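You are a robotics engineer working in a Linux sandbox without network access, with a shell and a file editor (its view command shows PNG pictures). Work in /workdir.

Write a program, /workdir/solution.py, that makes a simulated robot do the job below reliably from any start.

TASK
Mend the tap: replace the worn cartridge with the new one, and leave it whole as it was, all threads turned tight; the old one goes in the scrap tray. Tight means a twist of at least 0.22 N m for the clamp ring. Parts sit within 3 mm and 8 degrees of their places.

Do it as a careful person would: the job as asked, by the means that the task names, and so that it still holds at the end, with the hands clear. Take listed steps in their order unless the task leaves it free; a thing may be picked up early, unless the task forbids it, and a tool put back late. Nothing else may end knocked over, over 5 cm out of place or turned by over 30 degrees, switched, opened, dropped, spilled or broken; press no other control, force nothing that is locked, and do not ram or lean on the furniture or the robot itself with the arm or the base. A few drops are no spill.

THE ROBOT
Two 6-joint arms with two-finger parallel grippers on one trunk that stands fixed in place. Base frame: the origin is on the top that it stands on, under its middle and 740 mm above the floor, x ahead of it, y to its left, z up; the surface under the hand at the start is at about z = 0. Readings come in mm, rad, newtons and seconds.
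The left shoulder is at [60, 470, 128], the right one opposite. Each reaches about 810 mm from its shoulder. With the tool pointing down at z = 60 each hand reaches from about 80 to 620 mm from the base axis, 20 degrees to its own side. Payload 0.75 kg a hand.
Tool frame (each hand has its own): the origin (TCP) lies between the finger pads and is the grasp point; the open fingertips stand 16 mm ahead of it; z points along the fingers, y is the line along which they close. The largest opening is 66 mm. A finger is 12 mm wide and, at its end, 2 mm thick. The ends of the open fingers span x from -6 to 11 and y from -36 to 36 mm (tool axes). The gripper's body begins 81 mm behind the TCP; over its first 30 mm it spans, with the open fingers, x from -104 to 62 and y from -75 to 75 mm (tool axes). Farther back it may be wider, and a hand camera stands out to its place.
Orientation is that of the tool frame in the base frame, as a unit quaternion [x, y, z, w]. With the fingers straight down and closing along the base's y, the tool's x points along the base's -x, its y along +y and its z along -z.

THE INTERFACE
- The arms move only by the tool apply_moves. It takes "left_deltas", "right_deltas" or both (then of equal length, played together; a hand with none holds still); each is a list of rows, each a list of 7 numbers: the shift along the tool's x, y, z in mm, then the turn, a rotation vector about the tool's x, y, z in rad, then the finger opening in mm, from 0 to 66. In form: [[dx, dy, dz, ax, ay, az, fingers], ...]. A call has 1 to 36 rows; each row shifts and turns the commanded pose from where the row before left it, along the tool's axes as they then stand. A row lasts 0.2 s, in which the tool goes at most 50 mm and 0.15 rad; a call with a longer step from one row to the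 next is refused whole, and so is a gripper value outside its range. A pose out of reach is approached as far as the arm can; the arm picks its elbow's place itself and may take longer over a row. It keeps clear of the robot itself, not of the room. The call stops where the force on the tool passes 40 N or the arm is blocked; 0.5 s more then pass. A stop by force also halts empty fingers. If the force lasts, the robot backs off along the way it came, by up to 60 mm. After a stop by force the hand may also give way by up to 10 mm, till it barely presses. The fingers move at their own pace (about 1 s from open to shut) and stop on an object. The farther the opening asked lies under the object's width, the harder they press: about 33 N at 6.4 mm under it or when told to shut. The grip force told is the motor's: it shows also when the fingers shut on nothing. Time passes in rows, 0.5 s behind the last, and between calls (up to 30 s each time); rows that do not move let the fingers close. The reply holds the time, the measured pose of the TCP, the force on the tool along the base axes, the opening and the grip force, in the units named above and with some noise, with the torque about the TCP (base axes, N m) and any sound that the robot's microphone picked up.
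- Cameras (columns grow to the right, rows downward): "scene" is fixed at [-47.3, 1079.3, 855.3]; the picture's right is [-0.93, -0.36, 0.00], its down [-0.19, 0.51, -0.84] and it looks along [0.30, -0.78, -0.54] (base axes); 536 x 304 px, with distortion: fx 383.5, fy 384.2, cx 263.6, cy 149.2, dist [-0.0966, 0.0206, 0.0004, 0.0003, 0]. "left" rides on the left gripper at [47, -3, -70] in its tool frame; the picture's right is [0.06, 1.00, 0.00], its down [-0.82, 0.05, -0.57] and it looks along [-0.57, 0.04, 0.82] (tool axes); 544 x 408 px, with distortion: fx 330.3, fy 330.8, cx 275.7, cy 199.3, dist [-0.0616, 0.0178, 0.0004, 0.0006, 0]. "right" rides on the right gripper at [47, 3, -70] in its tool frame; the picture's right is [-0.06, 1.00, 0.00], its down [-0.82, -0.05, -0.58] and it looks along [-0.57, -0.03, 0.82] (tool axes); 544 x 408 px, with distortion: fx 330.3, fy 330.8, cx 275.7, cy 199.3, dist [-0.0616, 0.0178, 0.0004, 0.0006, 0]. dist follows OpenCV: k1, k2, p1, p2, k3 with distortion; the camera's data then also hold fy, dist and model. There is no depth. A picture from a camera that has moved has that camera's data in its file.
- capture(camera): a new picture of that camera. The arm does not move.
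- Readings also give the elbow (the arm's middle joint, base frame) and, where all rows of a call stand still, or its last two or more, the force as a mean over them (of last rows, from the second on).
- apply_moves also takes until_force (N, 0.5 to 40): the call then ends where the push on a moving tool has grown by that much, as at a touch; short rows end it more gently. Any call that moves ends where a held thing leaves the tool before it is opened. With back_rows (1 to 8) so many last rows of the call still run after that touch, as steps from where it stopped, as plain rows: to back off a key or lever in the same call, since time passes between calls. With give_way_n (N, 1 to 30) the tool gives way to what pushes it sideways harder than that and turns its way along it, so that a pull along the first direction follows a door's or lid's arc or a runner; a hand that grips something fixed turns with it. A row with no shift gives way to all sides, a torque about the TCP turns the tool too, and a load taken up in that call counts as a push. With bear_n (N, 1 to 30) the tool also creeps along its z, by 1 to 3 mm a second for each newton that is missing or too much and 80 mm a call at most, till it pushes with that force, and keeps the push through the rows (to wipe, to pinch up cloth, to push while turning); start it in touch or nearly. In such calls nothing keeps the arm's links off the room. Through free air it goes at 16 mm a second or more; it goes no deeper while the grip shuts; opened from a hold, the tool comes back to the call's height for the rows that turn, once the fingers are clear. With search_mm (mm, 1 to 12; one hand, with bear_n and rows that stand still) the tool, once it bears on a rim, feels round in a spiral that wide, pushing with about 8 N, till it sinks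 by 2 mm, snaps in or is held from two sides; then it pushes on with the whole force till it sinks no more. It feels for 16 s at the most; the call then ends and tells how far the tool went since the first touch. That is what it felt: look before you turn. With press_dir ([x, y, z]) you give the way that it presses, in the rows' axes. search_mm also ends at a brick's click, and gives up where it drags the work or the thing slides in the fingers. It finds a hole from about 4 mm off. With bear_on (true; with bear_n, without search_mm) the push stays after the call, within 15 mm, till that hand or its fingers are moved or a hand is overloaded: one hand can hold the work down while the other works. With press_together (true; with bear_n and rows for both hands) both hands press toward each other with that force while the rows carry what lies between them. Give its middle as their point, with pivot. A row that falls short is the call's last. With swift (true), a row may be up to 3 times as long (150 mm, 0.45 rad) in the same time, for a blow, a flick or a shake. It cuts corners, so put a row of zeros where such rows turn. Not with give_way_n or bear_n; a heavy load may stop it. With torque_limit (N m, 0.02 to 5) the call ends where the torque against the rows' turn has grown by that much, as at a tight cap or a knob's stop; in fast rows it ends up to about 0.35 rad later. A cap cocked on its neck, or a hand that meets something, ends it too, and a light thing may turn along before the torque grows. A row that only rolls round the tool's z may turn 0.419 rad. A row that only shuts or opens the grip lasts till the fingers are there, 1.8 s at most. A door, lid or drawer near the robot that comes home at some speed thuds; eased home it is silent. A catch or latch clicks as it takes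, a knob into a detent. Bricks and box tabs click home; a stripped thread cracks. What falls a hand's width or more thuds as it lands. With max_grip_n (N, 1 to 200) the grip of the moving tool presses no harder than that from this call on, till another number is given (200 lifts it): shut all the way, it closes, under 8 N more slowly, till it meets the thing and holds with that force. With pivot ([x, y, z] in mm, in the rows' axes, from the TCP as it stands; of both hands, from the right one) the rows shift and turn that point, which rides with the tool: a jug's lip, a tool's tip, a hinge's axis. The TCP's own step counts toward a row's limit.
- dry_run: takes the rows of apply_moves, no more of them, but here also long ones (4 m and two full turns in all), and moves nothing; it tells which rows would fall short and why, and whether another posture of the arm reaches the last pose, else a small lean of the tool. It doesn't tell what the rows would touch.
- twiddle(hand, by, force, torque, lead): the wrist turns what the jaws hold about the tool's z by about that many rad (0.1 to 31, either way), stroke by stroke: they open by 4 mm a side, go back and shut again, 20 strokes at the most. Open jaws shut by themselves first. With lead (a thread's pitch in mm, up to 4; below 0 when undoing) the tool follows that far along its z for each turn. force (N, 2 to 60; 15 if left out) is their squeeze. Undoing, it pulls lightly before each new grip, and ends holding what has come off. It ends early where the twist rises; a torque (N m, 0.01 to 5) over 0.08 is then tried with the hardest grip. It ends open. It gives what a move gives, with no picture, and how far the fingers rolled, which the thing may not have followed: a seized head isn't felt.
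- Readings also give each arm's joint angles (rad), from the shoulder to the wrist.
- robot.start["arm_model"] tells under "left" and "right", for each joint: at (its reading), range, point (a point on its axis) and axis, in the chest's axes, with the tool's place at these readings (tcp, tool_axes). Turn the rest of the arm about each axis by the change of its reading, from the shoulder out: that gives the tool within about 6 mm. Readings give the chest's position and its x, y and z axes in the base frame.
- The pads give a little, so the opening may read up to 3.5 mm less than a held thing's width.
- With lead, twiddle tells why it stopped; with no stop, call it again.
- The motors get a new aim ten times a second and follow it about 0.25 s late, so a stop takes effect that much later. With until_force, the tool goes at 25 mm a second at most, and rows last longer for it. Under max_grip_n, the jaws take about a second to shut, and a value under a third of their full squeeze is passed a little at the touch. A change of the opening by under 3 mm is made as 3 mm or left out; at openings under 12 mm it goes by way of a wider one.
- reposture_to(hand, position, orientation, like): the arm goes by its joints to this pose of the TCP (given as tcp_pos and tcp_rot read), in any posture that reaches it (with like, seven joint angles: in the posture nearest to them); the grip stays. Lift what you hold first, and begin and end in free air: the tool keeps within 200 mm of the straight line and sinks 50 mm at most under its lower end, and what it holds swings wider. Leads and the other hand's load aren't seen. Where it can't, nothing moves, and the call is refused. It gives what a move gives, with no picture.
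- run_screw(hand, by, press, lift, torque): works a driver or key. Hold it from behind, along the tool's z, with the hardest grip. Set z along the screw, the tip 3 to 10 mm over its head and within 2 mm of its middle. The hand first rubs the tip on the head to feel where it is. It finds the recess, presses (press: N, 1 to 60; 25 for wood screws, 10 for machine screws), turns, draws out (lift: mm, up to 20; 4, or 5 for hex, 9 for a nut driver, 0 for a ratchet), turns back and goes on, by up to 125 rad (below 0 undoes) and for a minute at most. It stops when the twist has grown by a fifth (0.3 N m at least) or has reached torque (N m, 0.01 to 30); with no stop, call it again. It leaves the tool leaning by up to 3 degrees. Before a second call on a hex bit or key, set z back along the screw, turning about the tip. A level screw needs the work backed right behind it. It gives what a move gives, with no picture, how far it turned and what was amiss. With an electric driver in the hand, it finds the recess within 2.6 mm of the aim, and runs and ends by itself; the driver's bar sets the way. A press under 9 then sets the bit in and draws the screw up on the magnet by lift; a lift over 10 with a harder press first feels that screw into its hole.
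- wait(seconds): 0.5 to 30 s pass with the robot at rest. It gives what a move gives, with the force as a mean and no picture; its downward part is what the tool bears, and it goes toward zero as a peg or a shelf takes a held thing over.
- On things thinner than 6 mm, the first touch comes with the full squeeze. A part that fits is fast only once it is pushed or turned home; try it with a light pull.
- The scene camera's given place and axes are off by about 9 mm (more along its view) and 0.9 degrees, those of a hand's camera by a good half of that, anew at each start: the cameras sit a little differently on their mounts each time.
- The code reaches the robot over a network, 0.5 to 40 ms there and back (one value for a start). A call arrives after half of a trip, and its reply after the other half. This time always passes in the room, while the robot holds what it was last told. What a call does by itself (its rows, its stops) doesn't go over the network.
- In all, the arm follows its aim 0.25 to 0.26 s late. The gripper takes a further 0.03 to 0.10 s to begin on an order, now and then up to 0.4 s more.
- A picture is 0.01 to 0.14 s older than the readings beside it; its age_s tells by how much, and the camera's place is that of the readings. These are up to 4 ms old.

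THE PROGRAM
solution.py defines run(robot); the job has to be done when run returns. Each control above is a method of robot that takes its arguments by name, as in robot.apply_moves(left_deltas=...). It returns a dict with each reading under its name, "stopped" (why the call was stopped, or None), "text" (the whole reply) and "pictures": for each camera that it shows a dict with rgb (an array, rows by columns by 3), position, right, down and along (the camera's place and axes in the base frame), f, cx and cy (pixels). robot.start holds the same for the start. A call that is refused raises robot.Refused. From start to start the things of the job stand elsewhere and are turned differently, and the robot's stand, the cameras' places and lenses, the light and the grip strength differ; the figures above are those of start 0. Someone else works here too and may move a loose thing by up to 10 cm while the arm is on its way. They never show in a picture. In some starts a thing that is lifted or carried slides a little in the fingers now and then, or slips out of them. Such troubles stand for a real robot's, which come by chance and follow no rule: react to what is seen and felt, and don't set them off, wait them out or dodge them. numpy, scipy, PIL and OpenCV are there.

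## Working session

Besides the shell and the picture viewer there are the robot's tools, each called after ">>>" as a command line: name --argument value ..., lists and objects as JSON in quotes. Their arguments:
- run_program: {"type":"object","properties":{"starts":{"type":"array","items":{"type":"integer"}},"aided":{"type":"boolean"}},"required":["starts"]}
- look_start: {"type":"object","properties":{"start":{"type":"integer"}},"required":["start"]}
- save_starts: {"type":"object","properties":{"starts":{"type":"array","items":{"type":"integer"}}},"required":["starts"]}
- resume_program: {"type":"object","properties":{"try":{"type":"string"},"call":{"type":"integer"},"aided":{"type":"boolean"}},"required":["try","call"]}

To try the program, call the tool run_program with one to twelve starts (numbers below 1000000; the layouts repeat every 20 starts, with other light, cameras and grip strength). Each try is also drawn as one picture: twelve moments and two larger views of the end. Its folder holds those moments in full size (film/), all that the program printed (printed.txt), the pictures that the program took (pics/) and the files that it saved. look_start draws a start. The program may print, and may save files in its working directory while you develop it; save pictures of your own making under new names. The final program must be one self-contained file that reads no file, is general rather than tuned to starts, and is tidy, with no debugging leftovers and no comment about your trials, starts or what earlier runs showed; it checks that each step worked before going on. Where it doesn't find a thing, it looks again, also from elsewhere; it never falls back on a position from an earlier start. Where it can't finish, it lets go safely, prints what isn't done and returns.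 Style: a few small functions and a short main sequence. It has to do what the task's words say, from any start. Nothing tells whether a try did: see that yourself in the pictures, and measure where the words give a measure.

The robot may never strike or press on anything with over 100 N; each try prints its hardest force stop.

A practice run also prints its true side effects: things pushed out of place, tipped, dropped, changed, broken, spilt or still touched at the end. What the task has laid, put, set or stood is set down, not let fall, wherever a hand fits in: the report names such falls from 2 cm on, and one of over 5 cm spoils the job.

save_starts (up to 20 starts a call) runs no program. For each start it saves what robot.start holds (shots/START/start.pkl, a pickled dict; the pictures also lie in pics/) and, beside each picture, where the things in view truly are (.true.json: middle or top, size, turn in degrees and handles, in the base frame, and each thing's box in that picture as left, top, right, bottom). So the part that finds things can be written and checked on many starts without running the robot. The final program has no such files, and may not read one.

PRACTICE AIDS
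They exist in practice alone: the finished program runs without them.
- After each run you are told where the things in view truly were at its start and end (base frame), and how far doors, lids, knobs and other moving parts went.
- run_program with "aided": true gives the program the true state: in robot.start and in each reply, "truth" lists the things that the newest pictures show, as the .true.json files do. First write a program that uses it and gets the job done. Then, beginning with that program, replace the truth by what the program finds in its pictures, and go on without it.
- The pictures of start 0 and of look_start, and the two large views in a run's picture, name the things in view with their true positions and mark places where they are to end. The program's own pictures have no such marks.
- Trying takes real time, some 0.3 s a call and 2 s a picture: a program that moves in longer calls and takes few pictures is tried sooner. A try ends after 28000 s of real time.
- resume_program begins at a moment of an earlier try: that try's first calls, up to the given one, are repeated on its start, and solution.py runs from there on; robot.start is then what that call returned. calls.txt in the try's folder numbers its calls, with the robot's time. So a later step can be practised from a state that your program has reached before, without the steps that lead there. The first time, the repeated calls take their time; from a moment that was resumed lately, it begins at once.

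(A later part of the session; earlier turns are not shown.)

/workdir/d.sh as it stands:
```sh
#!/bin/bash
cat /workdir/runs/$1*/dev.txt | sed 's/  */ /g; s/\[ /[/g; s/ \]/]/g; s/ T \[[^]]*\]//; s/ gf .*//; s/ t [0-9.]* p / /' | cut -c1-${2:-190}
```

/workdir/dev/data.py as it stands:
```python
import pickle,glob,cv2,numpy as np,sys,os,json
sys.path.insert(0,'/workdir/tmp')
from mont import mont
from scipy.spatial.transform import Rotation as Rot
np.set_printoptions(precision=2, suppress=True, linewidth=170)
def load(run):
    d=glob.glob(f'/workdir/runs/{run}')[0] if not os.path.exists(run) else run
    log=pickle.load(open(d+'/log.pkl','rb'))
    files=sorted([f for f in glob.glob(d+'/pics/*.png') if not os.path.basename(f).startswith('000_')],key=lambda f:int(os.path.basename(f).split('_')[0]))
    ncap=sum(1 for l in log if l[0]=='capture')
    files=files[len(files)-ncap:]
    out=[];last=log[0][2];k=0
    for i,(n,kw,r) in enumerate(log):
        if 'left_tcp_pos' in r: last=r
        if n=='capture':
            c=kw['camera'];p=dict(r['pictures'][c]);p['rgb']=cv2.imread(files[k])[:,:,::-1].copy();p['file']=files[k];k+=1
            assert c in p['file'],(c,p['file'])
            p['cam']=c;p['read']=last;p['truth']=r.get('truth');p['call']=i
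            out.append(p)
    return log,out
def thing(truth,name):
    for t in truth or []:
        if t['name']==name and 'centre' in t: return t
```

```bash
cd /workdir && sed -n 1000,1481p solution.py
```

```text
    spread = np.array([6, 1, 8, .01, .25, 0 if part.shape.round else .12])
    for scale in (1, 2.5):
        pose, score = fit_shape(view, part.shape, part.pose, scale * spread, arm.pose[:3, :3])
        if score > (.8 * SEEN if arm.holds_squarely() else SURE):
            part.pose, arm.held = pose, inverse(arm.pose) @ pose
            return view
    if arm.holds_squarely():
        raise Failed(f"the {part.name} is not properly in the fingers")
    return view


def ground_is(view, part, place, colour):
    """Whether what shows of the ground around a place has that colour."""
    ground = view.colour(colour)
    view.blot(ground, carry(part.pose, part.shape.hull))
    cells = np.vstack([circle(radius, place) for radius in np.arange(part.shape.radius + 10, 0, -4)])
    seen = sample(ground, view.project(cells[~view.behind_fingers(cells)]))
    return (seen < .5).sum() < .15 * np.isfinite(seen).sum() + 5


def look_down(bench, arm, place, offset, yaw=None):
    """Looks down at a place from an offset: forward, to the shoulder's side and up."""
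    heading = turn(UP * (arm.bearing(place) + 1.2 * arm.sign if yaw is None else yaw))
    eye = place * (1, 1, 0) + heading @ np.multiply(offset, (1, arm.sign, 1))
    goal = arm.in_reach(aim_camera(arm, eye, eye + heading @ (.4, 0, -1)))
    travel(bench, arm, raised(goal, np.clip(bench.headroom(arm, [goal])[0] + 15, 0, 100)))
    return arm.look()


def look_closer(bench, arm, part):
    """Looks at a part again; along its axis if it lies, which tells its top from its foot."""
    for _ in range(3):
        axis = part.pose[:3, 2]
        x, y, _ = -axis * np.sign(axis @ arm.inward(part.place))
        view = look_down(bench, arm, part.middle, (-100, 0, 160), np.arctan2(y, x) if lies(part.pose) else None)
        if not search(view, part, part.middle, 35):
            break
        if abs(axis @ part.pose[:3, 2]) > .9:
            return True
    return False


def find(bench, arm, part):
    """Finds a loose part, looking at further places until it shows."""
    arm.opening = 66.
    for place in bench.outward(arm, part.middle):
        view = look_down(bench, arm, place, (-30, 0, 270))
        bench.note(view)
        if tilt_of(part.pose) < .01 and locate(view, part, 10, 0, .8, least=SURE):
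            return
        if search(view, part, place, 120) and look_closer(bench, arm, part):
            return
    part.pose = frame(arm.from_base((250, -200 * arm.sign, 0)))  # where the other arm takes up the search
    raise Failed(f"the {arm.side} hand does not find the {part.name}")


def bulge(view, pose):
    """By how many mm the blue body sticks out where a cartridge at this pose has its key."""
    ray, blue = grid(4, 1.5, .25, 29.) - (18, 0, 0), view.colour("blue")
    radii = [8 * sample(blue, view.project(carry(pose @ upright(0, angle), ray))).mean()
             for angle in (-.45, 0, .45)]
    return radii @ np.array([-.5, 1, -.5])


def find_key(bench, arm, part):
    """Turns the cartridge's pose to the side on which its key shows from straight above."""
    for height in (200, 180, 230):
        view = look_down(bench, arm, part.place, (0, 0, height))
        if not locate(view, part, 10, spin=.8):
            raise Failed(f"the {part.name} is no longer where it was")
        options = [part.pose @ upright(0, k * np.pi / 2) for k in range(4)]
        bulges = [bulge(view, option) for option in options]
        part.pose = options[np.argmax(bulges)]
        if np.diff(np.sort(bulges))[-1] > .9:
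            return
    raise Failed("the cartridge's key does not show")


def find_tray(bench, arm):
    """Finds the scrap tray, looking past the load if there is one; gives the view."""
    arm.opening, offset = (0., (-15, 165, 380)) if arm.load else (66., (-30, 0, 330))
    for shift in ((0, 0), (0, 0), (-70, 0), (70, 0), (0, 50), (0, -80), (-20, 0)):
        view = look_down(bench, arm, bench.tray, np.add(offset, (*shift, 0)))
        if spot_tray(bench, view):
            bench.note(view)
            return view
    raise Failed("the scrap tray is nowhere to be seen")


def in_tray(bench, arm):
    """Looks whether the worn cartridge is in the scrap tray."""
    return any(width > 15 and np.linalg.norm(middle - bench.tray) < 45
               for middle, _, width in patches(find_tray(bench, arm), "wood", 30))


# ---------------------------------------------------------------- handling

def awkwardness(bench, arm, hands, part):
    """For each pose of the hand, how much it lacks in room, in reach and in the wrist's travel."""
    short = [np.linalg.norm(arm.in_reach(hand) - hand) for hand in hands]
    wound = [abs(arm.unwound(hand) - arm.bearing(hand[:3, 3])) > 2.8 for hand in hands]
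    straight = [max(.45 - arm.bend(hand), 0) for hand in hands]
    return np.dot((1, 10, 500, 400), [np.maximum(bench.headroom(arm, hands, part), 0), short, wound, straight])


def choose_grip(bench, arm, part):
    """The hand's pose on a loose part that has room, for the left hand also at the tap.
    On a tumbled part the hand leans toward the part's top."""
    leans = max(tilt_of(part.pose) - LEAN, 0) + np.array([0, .3, .6, .9])
    options = [(yaw, lean) for yaw in np.radians(part.turns) for lean in (*leans, *-leans)]
    grips = [grasp(part.grip, yaw, lean) for yaw, lean in options]
    hands = np.array([part.pose @ grip for grip in grips])
    costs = np.abs(options) @ (1, 80) + 300 * abs(hands[:, 2, 1]) + awkwardness(bench, arm, hands, part)
    costs += [35 * (lean < -.5) for _, lean in options]  # the camera would see only its flank
    if arm is bench.left and not leans[0]:
        costs += [500 * (abs(arm.unwound(grip) - arm.bearing(np.zeros(3))) > 2.85) for grip in grips]
    return grips[costs.argmin()]


def make_room(bench, arm, part, hand):
    """Moves a standing part away if it leaves the hand no room at a lying one."""
    lack = bench.headroom(arm, [hand], part)[0]
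    for other in bench.parts:
        movable = not (lies(other.pose) or other.on_tap())
        if movable and lack > max(bench.headroom(arm, [hand], part, other)[0], 0):
            to_table(bench, other)
            raise Failed(f"the {other.name} stood too close to the {part.name}")


def close_on(arm, part):
    arm.fingers(0)
    if not arm.holds(part):
        raise Failed(f"the fingers do not close on the {part.name}")
    arm.load, arm.held = part, inverse(arm.pose) @ part.pose
    arm.held[1, 3] = 0
    check_load(arm)


def pick_up(bench, arm, part):
    """Grips a loose part, looking again at each stage of the way down."""
    if part is bench.new and not lies(part.pose):
        find_key(bench, arm, part)
    arm.fingers(part.width + 26)
    grip = choose_grip(bench, arm, part)
    if lies(part.pose):
        make_room(bench, arm, part, part.pose @ grip)
    travel(bench, arm, raised(part.pose @ grip @ frame((0, 0, -25)), 20))
    for _ in range(5):
        if not locate(arm.look(), part, 8):
            raise Failed(f"the {part.name} is no longer where it was")
        miss = gap(arm.pose, part.pose @ grip)
        if np.hypot(*miss[:2]) < 1.8 and abs(miss[2]) < 2.5:
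            close_on(arm, part)
            arm.shift(UP * 50, 12)
            return
        arm.settle(part.pose @ grip, 1.2, 2)
    raise Failed(f"the hand does not get to the {part.name}")


def lower(arm, depth, push, step=3.):
    """Sinks by up to depth until the hand bears with that push, and eases off; tells whether it did."""
    top, free, asked = arm.place[2], arm.force[2], 0
    while top - arm.place[2] < depth and asked < depth + 2 * push:
        asked += step
        if not arm.shift(-UP * step, step / 2):
            return True
        if arm.force[2] - free > push or "snap" in str(arm.reply.get("heard")):
            return arm.shift(UP * max(asked - top + arm.place[2], 0), 6)
    return False


def let_go(arm):
    """Opens the fingers and draws them up clear of what they held."""
    arm.load = None
    arm.fingers(arm.width + 24)
    arm.shift(UP * 50, 12)


def landing(bench, arm, place):
    """The pose in which to let go of the load at a place: as upright as the hand can hold it."""
    lean = np.arctan2(arm.held[0, 2], -arm.held[2, 2])
    tilt = turn(arm.held[1, :3] * (np.clip(lean, -LEAN, LEAN) - lean))
    poses = [arm.load.resting(place, turn(UP * yaw) @ tilt) for yaw in np.radians(range(0, 360, 30))]
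    hands = [pose @ inverse(arm.held) for pose in poses]
    spins = np.array([abs(arm.unwound(hand) - arm.unwound(arm.pose)) for hand in hands])
    return poses[np.argmin(awkwardness(bench, arm, hands, arm.load) + 3 * spins)]


def set_down(bench, arm, place, colour):
    """Stands the load at a place if the ground there has that colour; tells whether it did."""
    part, goal = arm.load, landing(bench, arm, place)
    for height in (70, 25):
        travel(bench, arm, raised(goal, height) @ inverse(arm.held))
        if not ground_is(check_load(arm), part, place, colour):
            return False
    arm.settle(raised(goal, 8) @ inverse(arm.held), 4, 3, 3)
    landed = lower(arm, 20, 4)
    check_load(arm)
    if not landed or np.linalg.norm(gap(part.pose, goal)[:3] / (15, 15, 7)) > 1:
        return False
    let_go(arm)
    part.pose = frame((*part.place[:2], goal[2, 3]), goal[:3, :3])
    return True


def onto_table(bench, arm, arms):
    """Stands the load on a free spot that the given arms reach."""
    for _ in range(4):
        spot = bench.free_spot(arm.load, arms, (-30, 130, 0) if arms == (bench.left,) else (-60, -120, 0))
        if set_down(bench, arm, spot, "table"):
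            return
        bench.bare &= bench.distance(spot) > 15
    raise Failed(f"the {arm.load.name} finds no place on the table")


def into_tray(bench, arm):
    """Stands the load in the scrap tray; tells whether this arm can."""
    for _ in range(4):
        if bench.arm_for(bench.tray, arm) is not arm:
            return False
        find_tray(bench, arm)
        spot = bench.tray + UP * 4 + arm.inward(bench.tray) * np.clip(arm.distance(bench.tray) - REACH, 0, 18)
        if bench.arm_for(bench.tray, arm) is arm and set_down(bench, arm, spot, "red"):
            return True
    raise Failed(f"the {arm.load.name} does not go into the tray")


# ------------------------------------------------------------ work on the tap

def grip_on_tap(bench, arm, part):
    """Grips a part where it sits on the tap."""
    arm.fingers(part.width + 26)
    arm.roll_to(0)
    arm.settle(grasp(part.place[2] + part.grip), 1.2, 2)
    if locate(arm.look(), part, 3, 4, tilt=.03) and part is bench.shroud:
        arm.centre_on(part)
    close_on(arm, part)


def twist(arm):
    return -arm.torque @ arm.reading[:3, 2]


def ring_stroke(arm, ring, way, **options):
    """Grips the ring anew and turns it by one sweep of the wrist; way is 1 to undo, -1 to do up."""
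    yaw = arm.bearing(np.zeros(3)) - way * SWEEP / 2
    arm.fingers(60)
    arm.roll_to(yaw)
    arm.go(hand_down(UP * (ring.seat + 2 + ring.grip), yaw) @ frame((-1, 0, 0)), 2)
    arm.fingers(0)
    if not arm.holds(ring):
        raise Failed("the fingers do not close on the ring")
    return arm.play([[0, 0, -.06 * way, 0, 0, -way * SWEEP / 30, 0]] * 30, **options)


def unscrew(bench, arm, ring):
    """Undoes the ring until a light pull lifts it."""
    for strokes in (5, 1, 2, 2):
        for _ in range(strokes):
            ring_stroke(arm, ring, 1)
        ring.pose = frame(UP * (ring.seat + ring.proud))
        grip_on_tap(bench, arm, ring)
        height = arm.place[2]
        for _ in range(6):
            arm.shift(UP * 6, 3)
            if arm.place[2] > height + 6:
                return
            if arm.force[2] < -16:
                break
        arm.load = None
    raise Failed("the ring does not come undone")


def take_off(bench, arm, part):
    """Lifts a part off the tap."""
    arm.fingers(part.width + 26)
    part.pose = frame(UP * part.seat)
    for x, z, yaw in ((2.5, 55, 0), (-15, 70, -.7), (10, 45, .5)):
        travel(bench, arm, hand_down((x, 0, part.seat + part.grip + z), yaw))
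        if locate(arm.look(), part, 4, 8, tilt=.05):
            break
    else:
        part.pose = frame()
        raise Failed(f"the {part.name} does not show on the tap")
    if part is bench.ring:
        unscrew(bench, arm, part)
    else:
        grip_on_tap(bench, arm, part)
    for _ in range(3):
        arm.shift(UP * (part.clear + 4 - (arm.pose @ arm.held)[2, 3]), 6)
        check_load(arm)
        if part.place[2] > part.clear - 8:
            return
    raise Failed(f"the {part.name} does not come off")


def ease_on(arm, offset):
    """Feels the load down onto the tap with a light push; tells whether it got all the way."""
    part = arm.load
    rest = part.seat + part.proud
    check_load(arm)
    arm.settle(frame(offset + UP * (part.entry + 7)) @ inverse(arm.held))
    free, stalls = arm.force[2], 0
    while stalls < 3:
        height = arm.place[2]
        ahead = min((arm.pose @ arm.held)[2, 3] - rest + 6, 12)
        if not arm.wobble_down(np.clip(ahead - (arm.force[2] - free), 0, 12), 2 + stalls, twist=.04):
            break
        check_load(arm)
        if part.place[2] < rest + 2.5:
            return True
        stalls += height - arm.place[2] < 2
    return False


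def tighten(arm, ring):
    """Does the ring up until it stops, and then on to a measured twist."""
    drag, arm.load = [], None
    for _ in range(8):
        if ring_stroke(arm, ring, -1, torque_limit=.3):
            drag.append(twist(arm))
            continue
        for _ in range(10):
            arm.play([[0, 0, 0, 0, 0, .02, 0]] + arm.still(2))
            if twist(arm) > np.median(drag or [.1]) + TIGHT:
                return let_go(arm)
    raise Failed("the ring does not come tight")


def press_home(arm, part):
    """Pushes a part onto its seat: with the fingertips on its top, or else in the grip."""
    if part.press:
        let_go(arm)
        arm.fingers(part.press)
        arm.settle(grasp(part.seat + part.shape.height + 26), 1.2, 4)
    if not lower(arm, 16, 28 if part.proud else 14, 4):
        raise Failed(f"the hand does not get to bear on the {part.name}")
    if arm.load:
        let_go(arm)
    else:
        arm.shift(UP * 30, 12)
    if part.proud and "snap" not in arm.sounds:
        raise Failed(f"the {part.name} has not snapped home")


def put_on(bench, arm):
    """Fits the load on the tap, makes it fast and checks that it sits."""
    part, arm.sounds = arm.load, ""
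    travel(bench, arm, frame(UP * (part.clear + 5)) @ inverse(arm.held))
    for offset in np.array([(0, 0, 0), (-1.2, 1.2, 0), (1.2, 1.2, 0), (-1.2, -1.2, 0), (1.2, -1.2, 0)]):
        if ease_on(arm, offset):
            break
        arm.shift(UP * (part.entry + 25 - part.place[2]), 8)
    else:
        arm.shift(UP * (part.clear - part.entry - 15), 8)
        raise Failed(f"the {part.name} does not go on")
    part.pose = frame(UP * part.seat)
    (tighten if part is bench.ring else press_home)(arm, part)
    arm.fingers(66)
    arm.roll_to(0)
    arm.settle(grasp(part.seat + part.grip + 12), 2, 4, 2)
    if not (locate(arm.look(), part, 2, 8, .2, .1) and abs(part.place[2] - part.seat) < 3
            and np.linalg.norm(turn_of(part.pose)) < .12):
        raise Failed(f"the {part.name} does not sit right")


# ----------------------------------------------------------------- the job

def fetch(bench, part, wanted):
    """Takes up a part squarely, with the wanted arm if it is in its reach; gives the arm that has it."""
    if part.on_tap():
        make_way(bench, bench.right)
        take_off(bench, bench.left, part)
        return bench.left
    for _ in range(5):
        arm = bench.arm_for(part.place, wanted)
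        make_way(bench, bench.other(arm))
        find(bench, arm, part)
        if bench.arm_for(part.place, arm) is arm or arm.distance(part.place) < REACH + 10:
            pick_up(bench, arm, part)
            if arm.holds_squarely():
                return arm
            onto_table(bench, arm, (arm,))
    raise Failed(f"the {part.name} does not come to stand within reach")


def to_table(bench, part):
    """Sets a part aside. Like each step, it tells whether the part has arrived."""
    arm = fetch(bench, part, bench.left)
    onto_table(bench, arm, (arm,))
    return True


def to_tray(bench, part):
    """Stands a part in the scrap tray, or on the way there, where the other arm reaches it."""
    arm = bench.arm_for(bench.tray, bench.left)
    if np.linalg.norm(part.place - bench.tray) > 45:
        arm = fetch(bench, part, arm)
        if not into_tray(bench, arm):
            onto_table(bench, arm, bench.arms)
            return False
    make_way(bench, bench.other(arm))
    if in_tray(bench, arm):
        return True
    find(bench, arm, part)
    return False


def to_tap(bench, part):
    """Fits a part on the tap, or stands it on the way there, where the left arm reaches it."""
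    arm = fetch(bench, part, bench.left)
    if arm is bench.left:
        put_on(bench, arm)
    else:
        onto_table(bench, arm, bench.arms)
    return arm is bench.left


def free_hand(bench, arm):
    """Frees a hand of the work; what it still holds off the tap goes down on the table."""
    part, arm.load = arm.load, None
    arm.unlock()
    if part:
        arm.fingers(0)
        part.pose = arm.pose @ arm.held
        if arm.holds(part) and not (part.on_tap() and part.place[2] < part.entry - 4):
            arm.load = part
            onto_table(bench, arm, (arm,))
    if part or arm.place[2] < 220:
        let_go(arm)


def put_down_blindly(bench, arm):
    """Lowers a load that has found no place until it rests, and lets go."""
    if arm.load:
        lower(arm, arm.place[2], 14, 5)
        let_go(arm)


def bring(bench, step, part):
    """Repeats a step until the part is where it belongs."""
    for _ in range(9):
        try:
            for arm in bench.arms:
                free_hand(bench, arm)
            if step(bench, part):
                return
        except Failed as trouble:
            print(f"Trying again: {trouble}.")
    raise Failed(f"the {part.name} could not be brought to its place")


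def withdraw(bench, arm):
    """Leaves a hand empty and clear of the work."""
    for move in (free_hand, put_down_blindly, make_way):
        try:
            move(bench, arm)
        except Failed as trouble:
            print(f"While clearing the {arm.side} hand: {trouble}.")


def run(robot):
    bench = Bench(robot)
    steps = [(to_table, bench.lever, "take off the lever"),
             (to_table, bench.shroud, "take off the shroud"),
             (to_table, bench.ring, "unscrew the clamp ring"),
             (to_tray, bench.worn, "put the worn cartridge in the scrap tray"),
             (to_tap, bench.new, "seat the new cartridge"),
             (to_tap, bench.ring, "screw the clamp ring tight"),
             (to_tap, bench.shroud, "refit the shroud"),
             (to_tap, bench.lever, "refit the lever"),
             (to_tray, bench.worn, "check the scrap tray")]
    try:
        survey(bench)
        while steps:
            bring(bench, *steps[0][:2])
            steps.pop(0)
        print("The tap is mended.")
    except Failed as trouble:
        print(f"Stopped, as {trouble}. Not done:", "; ".join(text for _, _, text in steps))
    for arm in bench.arms:
        withdraw(bench, arm)
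```

```bash
cd /workdir && ./d.sh 047_start3052 170 | awk -F'[][]' '$2>=105 && $2<=230' | head -80; cat tmp/lg.py; cat tmp/mp.py
```

```text
[105] lower l [-68.65 208.14 52.8] tilt [2.43 0.68] yaw -0.3 F [1.1 -1.6 4.8] w 48.3
[106] lower l [-68.37 207.84 50.31] tilt [2.43 0.68] yaw -0.4 F [-0.6 0.8 10.9] w 48.3
[108] held shroud l 0.53 [-69.3 208.9 -0.1] tilt [-0.3 -0.8] ERR [-2.5 -1.5 -0.1] yaw -0 | true tilt 1 hand [0.3 -1.2 50.4]
[110] KEEP 110
[110] BRING ring to_table
[115] locate ring l 0.57 [-0.2 -0.1 98.6] tilt [0.2 0.2] ERR [-0.1 -0. 0.6] yaw -0 | true tilt 0 
[120] stroke l [-0.18 0.01 124.93] tilt [0.02 0.09] yaw 165.3 F [1.2 -4.1 6.4] w 43.2
[124] stroke l [-0.58 0.11 125.13] tilt [0.04 0.19] yaw 166.4 F [-1.3 2.7 0.4] w 43.2
[129] stroke l [0.92 -0.46 125.2] tilt [-0.11 -0.01] yaw 165.6 F [1.5 -2.2 -0.2] w 42.6
[133] stroke l [-0.66 -0.1 125.92] tilt [0.02 0.08] yaw 165.8 F [0.9 -2.4 0.5] w 42.0
[139] stroke l [-0.67 0.12 125.32] tilt [0. -0.03] yaw 165.4 F [7.4 -11.7 3.1] w 42.0
[144] settle 2 [0.28 0.5 -1.42] [-0.08 -0.03 0.22]
[145] locate ring l 0.53 [-0.5 0.6 102.5] tilt [0.4 -0.5] ERR [-0.4 0.5 0.5] yaw 0 | true tilt 0 
[147] held ring l 0.41 [0. -0.1 102.3] tilt [0.5 0.] ERR [0.1 -0.1 -0.7] yaw 0 | true tilt 0 hand [2.7 -0. 26.1]
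[148] pull l [2.3 0.6 128.86] tilt [0.31 0.25] yaw -0.2 F [-5. 6.3 -4.2] w 42.6
[149] pull l [2.21 0.7 131.37] tilt [0.43 0.36] yaw -0.2 F [-1.4 2.4 -7.4] w 42.6
[150] pull l [2.35 0.59 134.98] tilt [0.66 0.47] yaw -0.2 F [0.9 -0.1 -7.6] w 42.6
[151] !! stopped in row 8 (left hand): the held thing left the tool; the commanded pose is now the measured one 
[151] Trying again: the ring is slipping from the fingers.
[151] BRING ring to_table
[157] locate ring l 0.45 [-1.4 1.4 104.5] tilt [0.7 2.7] ERR [-0.2 1.2 0.5] yaw 0 | true tilt 6 
[162] stroke l [-0.48 0.42 125.] tilt [-0.16 -0.35] yaw 165.4 F [1.5 0.6 -0.9] w 42.3
[167] stroke l [-1.54 0.31 126.82] tilt [0.1 -0.16] yaw 165.4 F [1.3 -3.4 1.2] w 42.6
[168] !! stopped in row 12 (left hand): the force on the tool passed its limit at 52 N (the readings are from after the 
[171] !! stopped in row 2 (left hand): the arm was blocked (hand on something outside); the commanded pose is now the m 
[172] stroke l [35.03 26.48 129.28] tilt [0.29 -1.85] yaw 171.5 F [-1.7 1.4 -1.1] w 0.0
[172] Trying again: the fingers do not close on the ring.
[172] BRING ring to_table
[177] locate ring l 0.53 [-0.4 -0.5 102.6] tilt [0.6 1.3] ERR [-0.3 -0.1 0.6] yaw -0 | true tilt 0 
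[182] stroke l [-0.26 0.1 124.42] tilt [-0.01 -0.15] yaw 165.7 F [0.5 -1.6 6.2] w 42.6
[186] stroke l [-1.57 0.11 124.94] tilt [0.16 0.29] yaw 165.8 F [-1.9 4.2 0.] w 43.2
[190] stroke l [-1.86 0.39 126.47] tilt [0.54 0.47] yaw 165.3 F [-1.2 1.5 -0.3] w 43.2
[195] stroke l [0.04 -0.38 126.03] tilt [0.15 0.18] yaw 165.4 F [4.4 -4.7 2.6] w 42.9
[199] stroke l [-1.47 -0.2 126.44] tilt [0.15 0.18] yaw 165.7 F [4.2 -7.5 1.8] w 42.3
[204] settle 2 [-0.31 -0.15 0.38] [-0.08 -0.03 -0.01]
[205] locate ring l 0.50 [-0.2 0.2 102.4] tilt [0.4 0.1] ERR [-0.1 0.2 0.4] yaw -0 | true tilt 0 
[207] held ring l 0.50 [-0.3 0.7 102.8] tilt [0.4 -0.2] ERR [-0.2 0.6 0.8] yaw -0 | true tilt 0 hand [3.2 0.1 23.6]
[208] pull l [2.7 0.72 128.36] tilt [0.42 0.25] yaw -0.1 F [-4.7 7.6 -6.] w 43.2
[209] pull l [2.63 0.69 131.07] tilt [0.54 0.24] yaw -0.1 F [-2.2 1.9 -4.4] w 43.2
[210] pull l [2.51 1.31 133.8] tilt [1. 0.48] yaw -0.1 F [0. -1.6 -5.5] w 43.2
[211] lift l [1.81 2.17 194.27] tilt [1.82 1.03] yaw 0.1 F [1.2 -1.5 -6.6] w 43.2
[212] held ring l 0.54 [-2.3 2.8 170.9] tilt [2. -1.3] ERR [-0.7 0.4 -0.1] yaw -0 | true tilt 2 hand [3.7 -0.1 23.5]
[214] held ring l 0.59 [12.6 256.2 68.1] tilt [1.2 1.3] ERR [-4. 1.5 -0.9] yaw -0 | true tilt 1 hand [3.1 0.1 23.7]
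[214] ground table 0 51
[216] held ring l 0.58 [7.9 263.6 29.2] tilt [-0.8 0.7] ERR [-4.3 1.8 -0.8] yaw -0 | true tilt 1 hand [3.1 0.2 23.9]
[216] ground table 0 63
[217] settle 1 [-0.39 -0.3 0.61] [-0.23 0.22 -0.35]
[218] lower l [5.93 268.35 28.27] tilt [0.36 -0.21] yaw 90.3 F [1.5 -1.3 3.4] w 43.2
[219] lower l [5.71 268.64 25.48] tilt [0.43 -0.13] yaw 90.3 F [2. -0.9 4.3] w 43.2
[220] lower l [5.59 268.73 23.49] tilt [0.43 -0.13] yaw 90.3 F [-2.5 -0.3 8.4] w 43.2
[221] lower l [5.87 268.72 22.39] tilt [0.26 -0.29] yaw 89.9 F [-5.3 1.8 19.9] w 43.2
[223] held ring l 0.60 [6.1 265.5 -0.8] tilt [-0.2 0.7] ERR [-4. 1.7 -0.8] yaw -0 | true tilt 0 hand [3.4 -0.1 23.2]
[225] KEEP 225
[225] BRING worn cartridge to_tray
[230] locate worn l 0.45 [-0.2 -0.1 91.8] tilt [-0.4 0.4] ERR [0.1 0.2 0.1] yaw -0 | true tilt 0 
import pickle,numpy as np,glob,sys
L=pickle.load(open(glob.glob('/workdir/runs/'+sys.argv[1]+'*')[0]+'/log.pkl','rb'))
s=sys.argv[4] if len(sys.argv)>4 else 'left'
for i in range(int(sys.argv[2]),min(len(L),int(sys.argv[3]))):
    n,kw,r=L[i]
    if n=='capture': print(i,n); continue
    print(i,n,len(kw.get(s+'_deltas',[])),np.round(kw.get(s+'_deltas',[[0]])[0],2),r['time_s'],r[s+'_tcp_pos'],r[s+'_contact_force'],r[s+'_width'],r[s+'_gripper_force'],r.get('stopped'),r.get('heard'))
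import sys;sys.path.insert(0,'/workdir/dev')
from data import *
# mp.py cols scale crop run:call,call ...
ims=[];lab=[];crop=list(map(int,sys.argv[3].split(','))) if ',' in sys.argv[3] else None
if os.path.exists('/workdir/tmp/a.png'): os.remove('/workdir/tmp/a.png')
for a in sys.argv[4:]:
    run,calls=a.split(':'); log,P=load(run)
    for c in calls.split(','):
        Q=[p for p in P if p['cam'][0]==c[-1]] if c[-1] in 'lr' else P; c=int(c.rstrip('lr'))
        p=min(Q,key=lambda p:abs(p['call']-c+.1)); im=p['rgb'][:,:,::-1]
        if crop: im=im[crop[1]:crop[1]+crop[3],crop[0]:crop[0]+crop[2]]
        ims.append(im); lab.append(run.replace('_start','/')+' %d'%p['call'])
mont(ims,'/workdir/tmp/a.png',int(sys.argv[1]),float(sys.argv[2]),lab)
```

```bash
cd /workdir && python3 tmp/lg.py 047_start3052 144 178
```

```text
144 apply_moves 9 [-1.5e-01 -3.4e-01 -9.3e+00  0.0e+00 -2.0e-02 -1.0e-02  6.6e+01] 219.9 [299.2, 94.3, 131.1] [0.9, -1.8, 4.7] 66.0 0.0 None None
145 capture
146 apply_moves 2 [0. 0. 0. 0. 0. 0. 0.] 222.2 [299.8, 94.6, 130.0] [-1.4, 0.3, 3.5] 42.6 33.0 None None
147 capture
148 apply_moves 2 [ 0.01  0.01 -3.    0.    0.    0.    0.  ] 223.7 [299.3, 95.4, 130.5] [-5.0, 6.3, -4.2] 42.6 33.1 None None
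149 apply_moves 2 [ 0.01  0.02 -3.    0.    0.    0.    0.  ] 224.7 [299.2, 95.5, 133.0] [-1.4, 2.4, -7.4] 42.6 32.6 None None
150 apply_moves 2 [ 0.02  0.02 -3.    0.    0.    0.    0.  ] 225.6 [299.3, 95.4, 136.6] [0.9, -0.1, -7.6] 42.6 33.0 None None
151 apply_moves 12 [ 0.05  0.06 -5.59  0.    0.    0.    0.  ] 228.2 [298.8, 95.9, 177.6] [-1.7, 2.4, -1.4] 0.0 19.5 stopped in row 8 (left hand): the held thing left the tool; the commanded pose is now the measured one None
152 apply_moves 2 [0. 0. 0. 0. 0. 0. 0.] 229.1 [298.8, 95.9, 177.6] [-1.2, 2.2, 0.4] 0.0 19.2 None None
153 apply_moves 2 [ 0.  0.  0.  0.  0.  0. 24.] 230.4 [298.8, 95.9, 177.6] [-1.6, 2.6, -0.5] 24.0 0.0 None None
154 apply_moves 5 [  0.16   0.22 -10.     0.     0.     0.    24.  ] 232.0 [298.1, 97.1, 226.3] [-5.4, 9.7, -6.5] 24.0 0.0 None None
155 apply_moves 2 [ 0.  0.  0.  0.  0.  0. 66.] 233.5 [298.6, 97.2, 227.8] [-2.6, 4.0, -3.0] 65.7 0.0 None None
156 apply_moves 3 [-6.600e-01 -1.540e+00  2.359e+01  1.000e-02 -1.000e-02 -0.000e+00
  6.600e+01] 234.7 [300.5, 93.1, 176.3] [7.2, -11.7, 3.6] 65.7 0.1 None None
157 capture
158 apply_moves 2 [ 0.  0.  0.  0.  0.  0. 60.] 236.3 [300.0, 93.2, 175.4] [7.9, -12.4, 2.3] 59.7 0.1 None None
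159 apply_moves 10 [ 0.    0.    0.    0.    0.    0.34 60.  ] 238.9 [300.2, 93.7, 175.1] [3.0, -4.9, -2.0] 59.7 0.1 None None
160 apply_moves 2 [-1.990e+00 -3.000e-02  2.376e+01 -0.000e+00  1.000e-02  0.000e+00
  6.000e+01] 239.9 [297.3, 94.5, 131.8] [5.3, -8.2, 3.1] 59.7 0.0 None None
161 apply_moves 1 [-1.39e+00 -2.10e-01  4.09e+00  1.00e-02 -0.00e+00 -0.00e+00  6.00e+01] 240.6 [295.6, 94.3, 127.0] [5.6, -9.0, 2.9] 59.7 0.0 None None
162 apply_moves 2 [0. 0. 0. 0. 0. 0. 0.] 242.2 [296.5, 95.2, 126.7] [1.5, 0.6, -0.9] 42.3 32.7 None None
163 apply_moves 30 [ 0.    0.   -0.06  0.    0.   -0.16  0.  ] 248.7 [295.2, 93.4, 128.5] [5.4, -7.3, 0.3] 42.0 32.2 None None
164 apply_moves 2 [ 0.  0.  0.  0.  0.  0. 60.] 250.1 [294.9, 94.2, 128.9] [0.7, -1.8, -1.6] 60.0 0.1 None None
165 apply_moves 14 [ 0.    0.    0.    0.    0.    0.34 60.  ] 253.4 [294.0, 94.1, 128.6] [-0.4, 0.5, -2.6] 60.0 0.2 None None
166 apply_moves 1 [ 1.66e+00 -1.40e+00  9.10e-01 -0.00e+00 -0.00e+00  1.00e-02  6.00e+01] 254.2 [294.4, 94.5, 128.6] [-1.1, 1.1, -3.3] 60.0 0.0 None None
167 apply_moves 2 [0. 0. 0. 0. 0. 0. 0.] 256.2 [295.4, 95.1, 128.5] [1.3, -3.4, 1.2] 42.6 32.6 None None
168 apply_moves 30 [ 0.    0.   -0.06  0.    0.   -0.16  0.  ] 259.0 [313.6, 124.1, 129.1] [1.9, 3.3, 0.9] 0.0 25.8 stopped in row 12 (left hand): the force on the tool passed its limit at 52 N (the readings are from after the stop); the commanded pose is now the measured one None
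169 apply_moves 2 [ 0.  0.  0.  0.  0.  0. 60.] 260.7 [305.9, 118.0, 128.9] [-1.0, 1.7, 0.0] 59.4 0.1 None None
170 apply_moves 5 [ 0.    0.    0.    0.    0.    0.29 60.  ] 262.2 [333.6, 130.0, 131.7] [12.0, -0.5, -0.5] 59.7 1.6 None None
171 apply_moves 2 [-1.622e+01  1.974e+01  9.600e-01 -2.000e-02 -1.000e-02  7.000e-02
  6.000e+01] 263.5 [332.1, 120.8, 131.0] [-4.0, 4.2, -3.6] 59.7 1.0 stopped in row 2 (left hand): the arm was blocked (hand on something outside); the commanded pose is now the measured one None
172 apply_moves 2 [0. 0. 0. 0. 0. 0. 0.] 265.3 [332.7, 121.0, 131.0] [-1.7, 1.4, -1.1] 0.0 20.2 None None
173 apply_moves 2 [ 0.  0.  0.  0.  0.  0. 24.] 266.6 [332.7, 121.0, 131.0] [-1.9, 1.2, -1.2] 24.0 0.0 None None
174 apply_moves 5 [ 0.31 -0.1  -9.99  0.    0.    0.   24.  ] 268.2 [331.8, 122.6, 170.2] [0.2, -1.7, -5.3] 24.0 0.1 None None
175 apply_moves 2 [ 0.  0.  0.  0.  0.  0. 66.] 269.7 [331.7, 122.3, 172.5] [1.2, 0.0, -5.3] 66.0 0.1 None None
176 apply_moves 27 [-1.05  1.22 -0.36  0.   -0.   -0.13 66.  ] 275.8 [300.8, 95.5, 186.9] [6.9, -9.8, 3.1] 66.0 0.1 None None
177 capture
```

```bash
cd /workdir && ./d.sh 047_start3052 170 | awk -F'[][]' '$2>=330 && $2<=450' | head -90; python3 tmp/lg.py 047_start3052 398 412; cat runs/047_start3052*/printed.txt | tail -5
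```

```text
[335] settle 2 [-0.66 1.09 2.28] [-0.32 -0.01 -0.06]
[336] locate new l 0.58 [-0.3 -0.6 92.6] tilt [-0.6 3.2] ERR [-0.1 0.2 -0.3] yaw -0 | true tilt 3 
[336] KEEP 336
[336] BRING ring to_tap
[340] locate ring l 0.58 [7.8 265.3 0.] tilt [0. 0.] ERR [-2.2 1.3 0.] yaw -0 | true tilt 0 
[341] grip [0. 0.] 0.0
[343] locate ring l 0.48 [6.4 265.4 -0.2] tilt [-0. -0.] ERR [-3.6 1.4 -0.2] yaw -0 | true tilt 0 
[344] settle 1 [-0.33 0.64 0.27] [-0.27 -0.04 0.3]
[345] locate ring l 0.57 [6.2 265.8 -0.8] tilt [-0. 0.] ERR [-3.8 1.8 -0.8] yaw -0 | true tilt 0 
[347] held ring l 0.59 [6.9 265.3 -0.5] tilt [-0.1 0.6] ERR [-4.1 1.5 -0.5] yaw -0 | true tilt 0 hand [2.1 -0.1 25.9]
[349] !! stopped in row 11 (left hand): the held thing left the tool; the commanded pose is now the measured one 
[349] Trying again: the ring is slipping from the fingers.
[349] BRING ring to_tap
[354] locate ring l -0.23 [-5.3 166.3 102.4] tilt [-0.3 -0.5] ERR [7.7 -80.8 97.4] yaw -0 | true tilt 90 
[354] search [0.25 0.26 0.25 0.25 0.33 0.41 0.29 0.41 0.25 0.25 0.26 0.25]
[354] search 90 ring l 0.41 [-5.4 231.7 22.1] tilt [-30.1 48.7] ERR [-1.3 -0.8 0.1] yaw -0 | true tilt 90 
[356] search [0.21 0.21 0.22 0.21 0.29 0.48 0.29 0.43 0.24 0.24 0.23 0.24]
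[356] search 89 ring l 0.48 [-8.2 231.6 22.1] tilt [-29.6 49.1] ERR [-4. -0.9 0.1] yaw 0 | true tilt 90 
[357] grip [-3.14 0.87] 106.9
[357] room lever 34.05129956220852 [34.05]
[357] room shroud 34.05129956220852 [-11.95]
[359] locate shroud l 0.43 [-68.4 208.5 0.] tilt [0. -0.] ERR [-1.4 -1.5 0.] yaw -0 | true tilt 0 
[360] grip [0. 0.] 0.0
[362] locate shroud l 0.48 [-69.4 208.9 -0.2] tilt [-0. -0.] ERR [-2.4 -1.1 -0.2] yaw -0 | true tilt 0 
[366] settle 4 [1.03 -0.1 0.13] [0.04 0.03 -0.05]
[367] locate shroud l 0.64 [-69.5 208.7 -0.3] tilt [0. -0.] ERR [-2.5 -1.3 -0.3] yaw -0 | true tilt 0 
[369] held shroud l 0.60 [-69.5 209.4 -0.4] tilt [-0.1 0.1] ERR [-2.5 -0.6 -0.4] yaw 0 | true tilt 0 hand [1.3 -0.2 34.]
[372] held shroud l 0.32 [-146.2 76.2 69.2] tilt [-14.5 0.4] ERR [4. -2.6 3.5] yaw -0 | true tilt 2 hand [-9.4 -0.4 40.6]
[372] ground table 0 226
[374] held shroud l 0.54 [-174.3 68.8 24.9] tilt [13.4 -1.1] ERR [-0.9 -2.7 -0.8] yaw -0 | true tilt 14 hand [1.1 -0.1 44.9]
[374] ground table 0 0
[376] settle 2 [-0.31 0.47 1.51] [0.16 0.14 0.21]
[377] lower l [-158.03 69.02 49.13] tilt [0.03 -0.03] yaw -0.0 F [0.3 -1.8 4.7] w 48.0
[378] lower l [-157.83 69.25 45.62] tilt [0.03 -0.03] yaw -0.0 F [-0.3 -0.5 3.5] w 48.0
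[379] lower l [-158.43 68.62 45.11] tilt [-0.21 -0.03] yaw -0.2 F [1. -1.5 11.6] w 48.0
[381] held shroud l 0.58 [-159.6 68.7 0.2] tilt [-0. -0.1] ERR [-1.7 -2.4 0.2] yaw -0 | true tilt 0 hand [1.2 0.2 44.9]
[383] Trying again: the shroud stood too close to the ring.
[383] BRING ring to_tap
[387] search [0.24 0.25 0.24 0.24 0.36 0.51 0.35 0.52 0.29 0.28 0.29 0.29]
[387] search 90 ring l 0.52 [-23.7 260.9 22.1] tilt [29.9 -48.9] ERR [-1.8 -0.6 0.1] yaw 0 | true tilt 90 
[389] search [0.22 0.22 0.22 0.21 0.29 0.5 0.3 0.44 0.22 0.22 0.22 0.22]
[389] search 90 ring l 0.50 [-8.2 231.6 22.1] tilt [-30.2 48.7] ERR [-4.2 -0.9 0.1] yaw -0 | true tilt 90 
[390] grip [-3.14 0.87] 72.8
[390] room lever -11.948669601640205 [-11.95]
[390] room shroud -11.948669601640205 [-11.95]
[390] room ring -11.948669601640205 [-11.95]
[390] room worn cartridge -11.948669601640205 [-11.95]
[390] room new cartridge -11.948669601640205 [-11.95]
[392] locate ring l 0.38 [-6.5 234.3 22.1] tilt [-30.7 48.4] ERR [-2.6 1.7 0.1] yaw -0 | true tilt 90 
[394] settle 2 [0.22 -0.62 1.25] [0.23 -0.13 -0.32]
[395] locate ring l 0.45 [-7.5 234.1 21.5] tilt [-30. 48.8] ERR [-3.4 1.6 -0.5] yaw -0 | true tilt 90 
[397] held ring l 0.47 [-7.2 234.4 21.6] tilt [-29.8 48.9] ERR [-4. 1.9 -0.5] yaw 0 | true tilt 90 hand [-12. -0.7 19.6]
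[400] held ring l 0.52 [-62.7 217. 78.] tilt [-0.1 6.6] ERR [-4.7 -1.1 -2.1] yaw -0 | true tilt 7 hand [-11.9 -0.4 19.6]
[400] ground table 0 72
[402] held ring l 0.55 [-70.9 202. 32.3] tilt [4.6 9.2] ERR [-4.5 -1.2 -2.] yaw -0 | true tilt 10 hand [-12. -0.3 19.6]
[402] ground table 0 6
[405] !! stopped in row 8 (left hand): the force on the tool passed its limit at 40 N (the readings are from after the 
[405] Trying again: the left hand has met something.
[405] BRING ring to_tap
[409] held ring l 0.67 [-74.1 207.9 74.5] tilt [-0.7 -7.7] ERR [-2.3 0.6 -0.7] yaw -0 | true tilt 8 hand [-12. -0.2 19.7]
[409] ground table 0 45
[411] held ring l 0.69 [-64.4 209.2 32.7] tilt [-5.8 -8.2] ERR [-2.1 0.8 -1.6] yaw -0 | true tilt 10 hand [-12. -0.3 19.7]
[411] ground table 0 20
[412] settle 1 [0.34 0.85 -0.33] [-0.04 0.28 0.27]
[413] lower l [-67.64 214.35 31.52] tilt [-34.85 19.88] yaw 61.1 F [-0.3 0.4 3.4] w 43.2
[414] lower l [-66.75 214.7 28.76] tilt [-34.83 19.88] yaw 61.0 F [1.2 -0.5 3.3] w 43.2
[415] lower l [-65.96 215.06 26.5] tilt [-34.94 19.67] yaw 61.2 F [2. 0.1 3.4] w 43.2
[416] lower l [-65.84 215.04 25.21] tilt [-35.06 19.77] yaw 61.0 F [-0.3 3.1 9.3] w 43.2
[418] held ring l 0.69 [-67.7 211.9 2.5] tilt [-4.2 -7.9] ERR [-2.9 0.5 -0.7] yaw -0 | true tilt 9 hand [-11.9 -0.1 19.8]
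[424] search [0.67 0.68 0.68 0.67 0.29 0.27 0.27 0.26 0.41 0.4 0.4 0.4]
[424] search 0 ring l 0.68 [-68.7 209.9 -0.] tilt [0. -0.] ERR [-1.7 -1.1 -0.] yaw 0 | true tilt 0 
[426] search [0.56 0.56 0.56 0.58 0.32 0.3 0.26 0.26 0.46 0.46 0.46 0.47]
[426] search 0 ring l 0.58 [-68.7 209.6 0.] tilt [0. -0.] ERR [-1.7 -1.4 0.] yaw -0 | true tilt 0 
[427] grip [0. 0.] 0.0
[429] locate ring l 0.58 [-70.3 209.6 0.] tilt [0. 0.] ERR [-3.3 -1.4 0.] yaw -0 | true tilt 0 
[432] settle 3 [0.19 0.4 -0.15] [-0.11 -0.24 -0.12]
[433] locate ring l 0.60 [-70.8 210. -0.2] tilt [0. 0.] ERR [-3.8 -1. -0.2] yaw -0 | true tilt 0 
[435] held ring l 0.63 [-71.2 210.1 -0.2] tilt [0. 0.2] ERR [-4.2 -0.8 -0.2] yaw -0 | true tilt 0 hand [2.7 -0.1 25.3]
[438] held ring l 0.54 [-6. 3.8 187.1] tilt [-0.4 -0.5] ERR [-0.2 -0.3 0.1] yaw -0 | true tilt 1 hand [3.1 0.2 25.]
[442] settle 4 [0.36 0.44 0.02] [0.19 0.17 -0.04]
[443] wobble l [4.66 -0.99 147.23] tilt [-0.73 -0.42] yaw -0.1 F [3.1 -4. 3.1] w 43.2
[444] held ring l 0.52 [1.7 -1.1 122.2] tilt [0.1 -0.1] ERR [-0.3 -0.1 0.2] yaw -0 | true tilt 1 hand [3.1 0.2 25.]
[445] wobble l [3.06 -1.79 136.03] tilt [-0.84 -0.43] yaw 0.0 F [2.5 -6. 5.9] w 43.2
[446] held ring l 0.50 [-1. -1.9 111.] tilt [5.2 -0.1] ERR [-0.4 0. -0.] yaw -0 | true tilt 5 hand [4.2 0.2 25.]
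[447] wobble l [2.87 -2.77 133.97] tilt [-1.53 -1.13] yaw 0.7 F [0. -3. 15.9] w 43.5
[448] held ring l 0.48 [-0.2 -3.2 109.6] tilt [0.6 0.1] ERR [0. -0.2 -0.4] yaw -0 | true tilt 1 hand [3.5 0.2 24.3]
[449] wobble l [2.87 -2.98 133.84] tilt [-1.65 -1.] yaw 0.4 F [-5.1 5.3 10.2] w 43.5
[450] held ring l 0.48 [-0.4 -3.4 109.7] tilt [0.9 -0.2] ERR [-0.1 0.6 -0.3] yaw -0 | true tilt 0 hand [3.7 0.4 24.1]
398 apply_moves 5 [-6.44 -0.05 -7.65  0.    0.    0.    0.  ] 696.2 [278.0, 356.2, 72.1] [0.6, -0.2, -8.0] 43.2 32.9 None None
399 apply_moves 19 [-1.54 -3.76 -0.5  -0.01  0.04  0.09  0.  ] 700.7 [231.8, 309.4, 98.2] [-2.3, 7.5, -1.7] 43.2 32.8 None None
400 capture
401 apply_moves 5 [-1.038e+01 -1.380e+00  6.820e+00  1.000e-02 -2.000e-02  1.000e-02
  0.000e+00] 702.8 [224.9, 295.4, 53.1] [0.6, -2.0, 2.8] 43.2 32.7 None None
402 capture
403 apply_moves 6 [ 0.54  9.81 -4.45 -0.05 -0.01 -0.06  0.  ] 705.1 [225.2, 298.3, 36.0] [0.9, -1.8, 11.1] 43.2 32.9 None None
404 apply_moves 8 [ 2.52  4.17 -6.62 -0.02 -0.   -0.02  0.  ] 707.2 [226.6, 297.4, 35.7] [0.6, -1.0, 22.6] 43.2 33.0 None None
405 apply_moves 8 [ 2.86  4.05 -7.14 -0.02 -0.   -0.02  0.  ] 709.2 [226.4, 298.0, 38.5] [2.0, -1.7, -0.8] 43.2 32.9 stopped in row 8 (left hand): the force on the tool passed its limit at 40 N (the readings are from after the stop); the commanded pose is now the measured one None
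406 apply_moves 2 [0. 0. 0. 0. 0. 0. 0.] 710.2 [226.4, 298.0, 38.5] [0.4, -0.8, -1.1] 43.2 32.3 None None
407 apply_moves 1 [ 14.49   0.87 -17.2    0.     0.     0.     0.  ] 711.1 [225.6, 300.4, 56.7] [-0.1, -0.4, -9.2] 43.2 32.5 None None
408 apply_moves 26 [ 2.37  1.98 -4.38  0.07 -0.   -0.11  0.  ] 716.8 [232.5, 310.3, 96.6] [8.7, -1.4, -2.4] 43.2 33.0 None None
409 capture
410 apply_moves 5 [-8.74 -0.94  7.33  0.02 -0.01  0.    0.  ] 719.0 [240.1, 312.3, 55.1] [1.6, -0.2, 3.5] 43.2 32.6 None None
411 capture
151 Trying again: the ring is slipping from the fingers.
172 Trying again: the fingers do not close on the ring.
349 Trying again: the ring is slipping from the fingers.
383 Trying again: the shroud stood too close to the ring.
405 Trying again: the left hand has met something.
```

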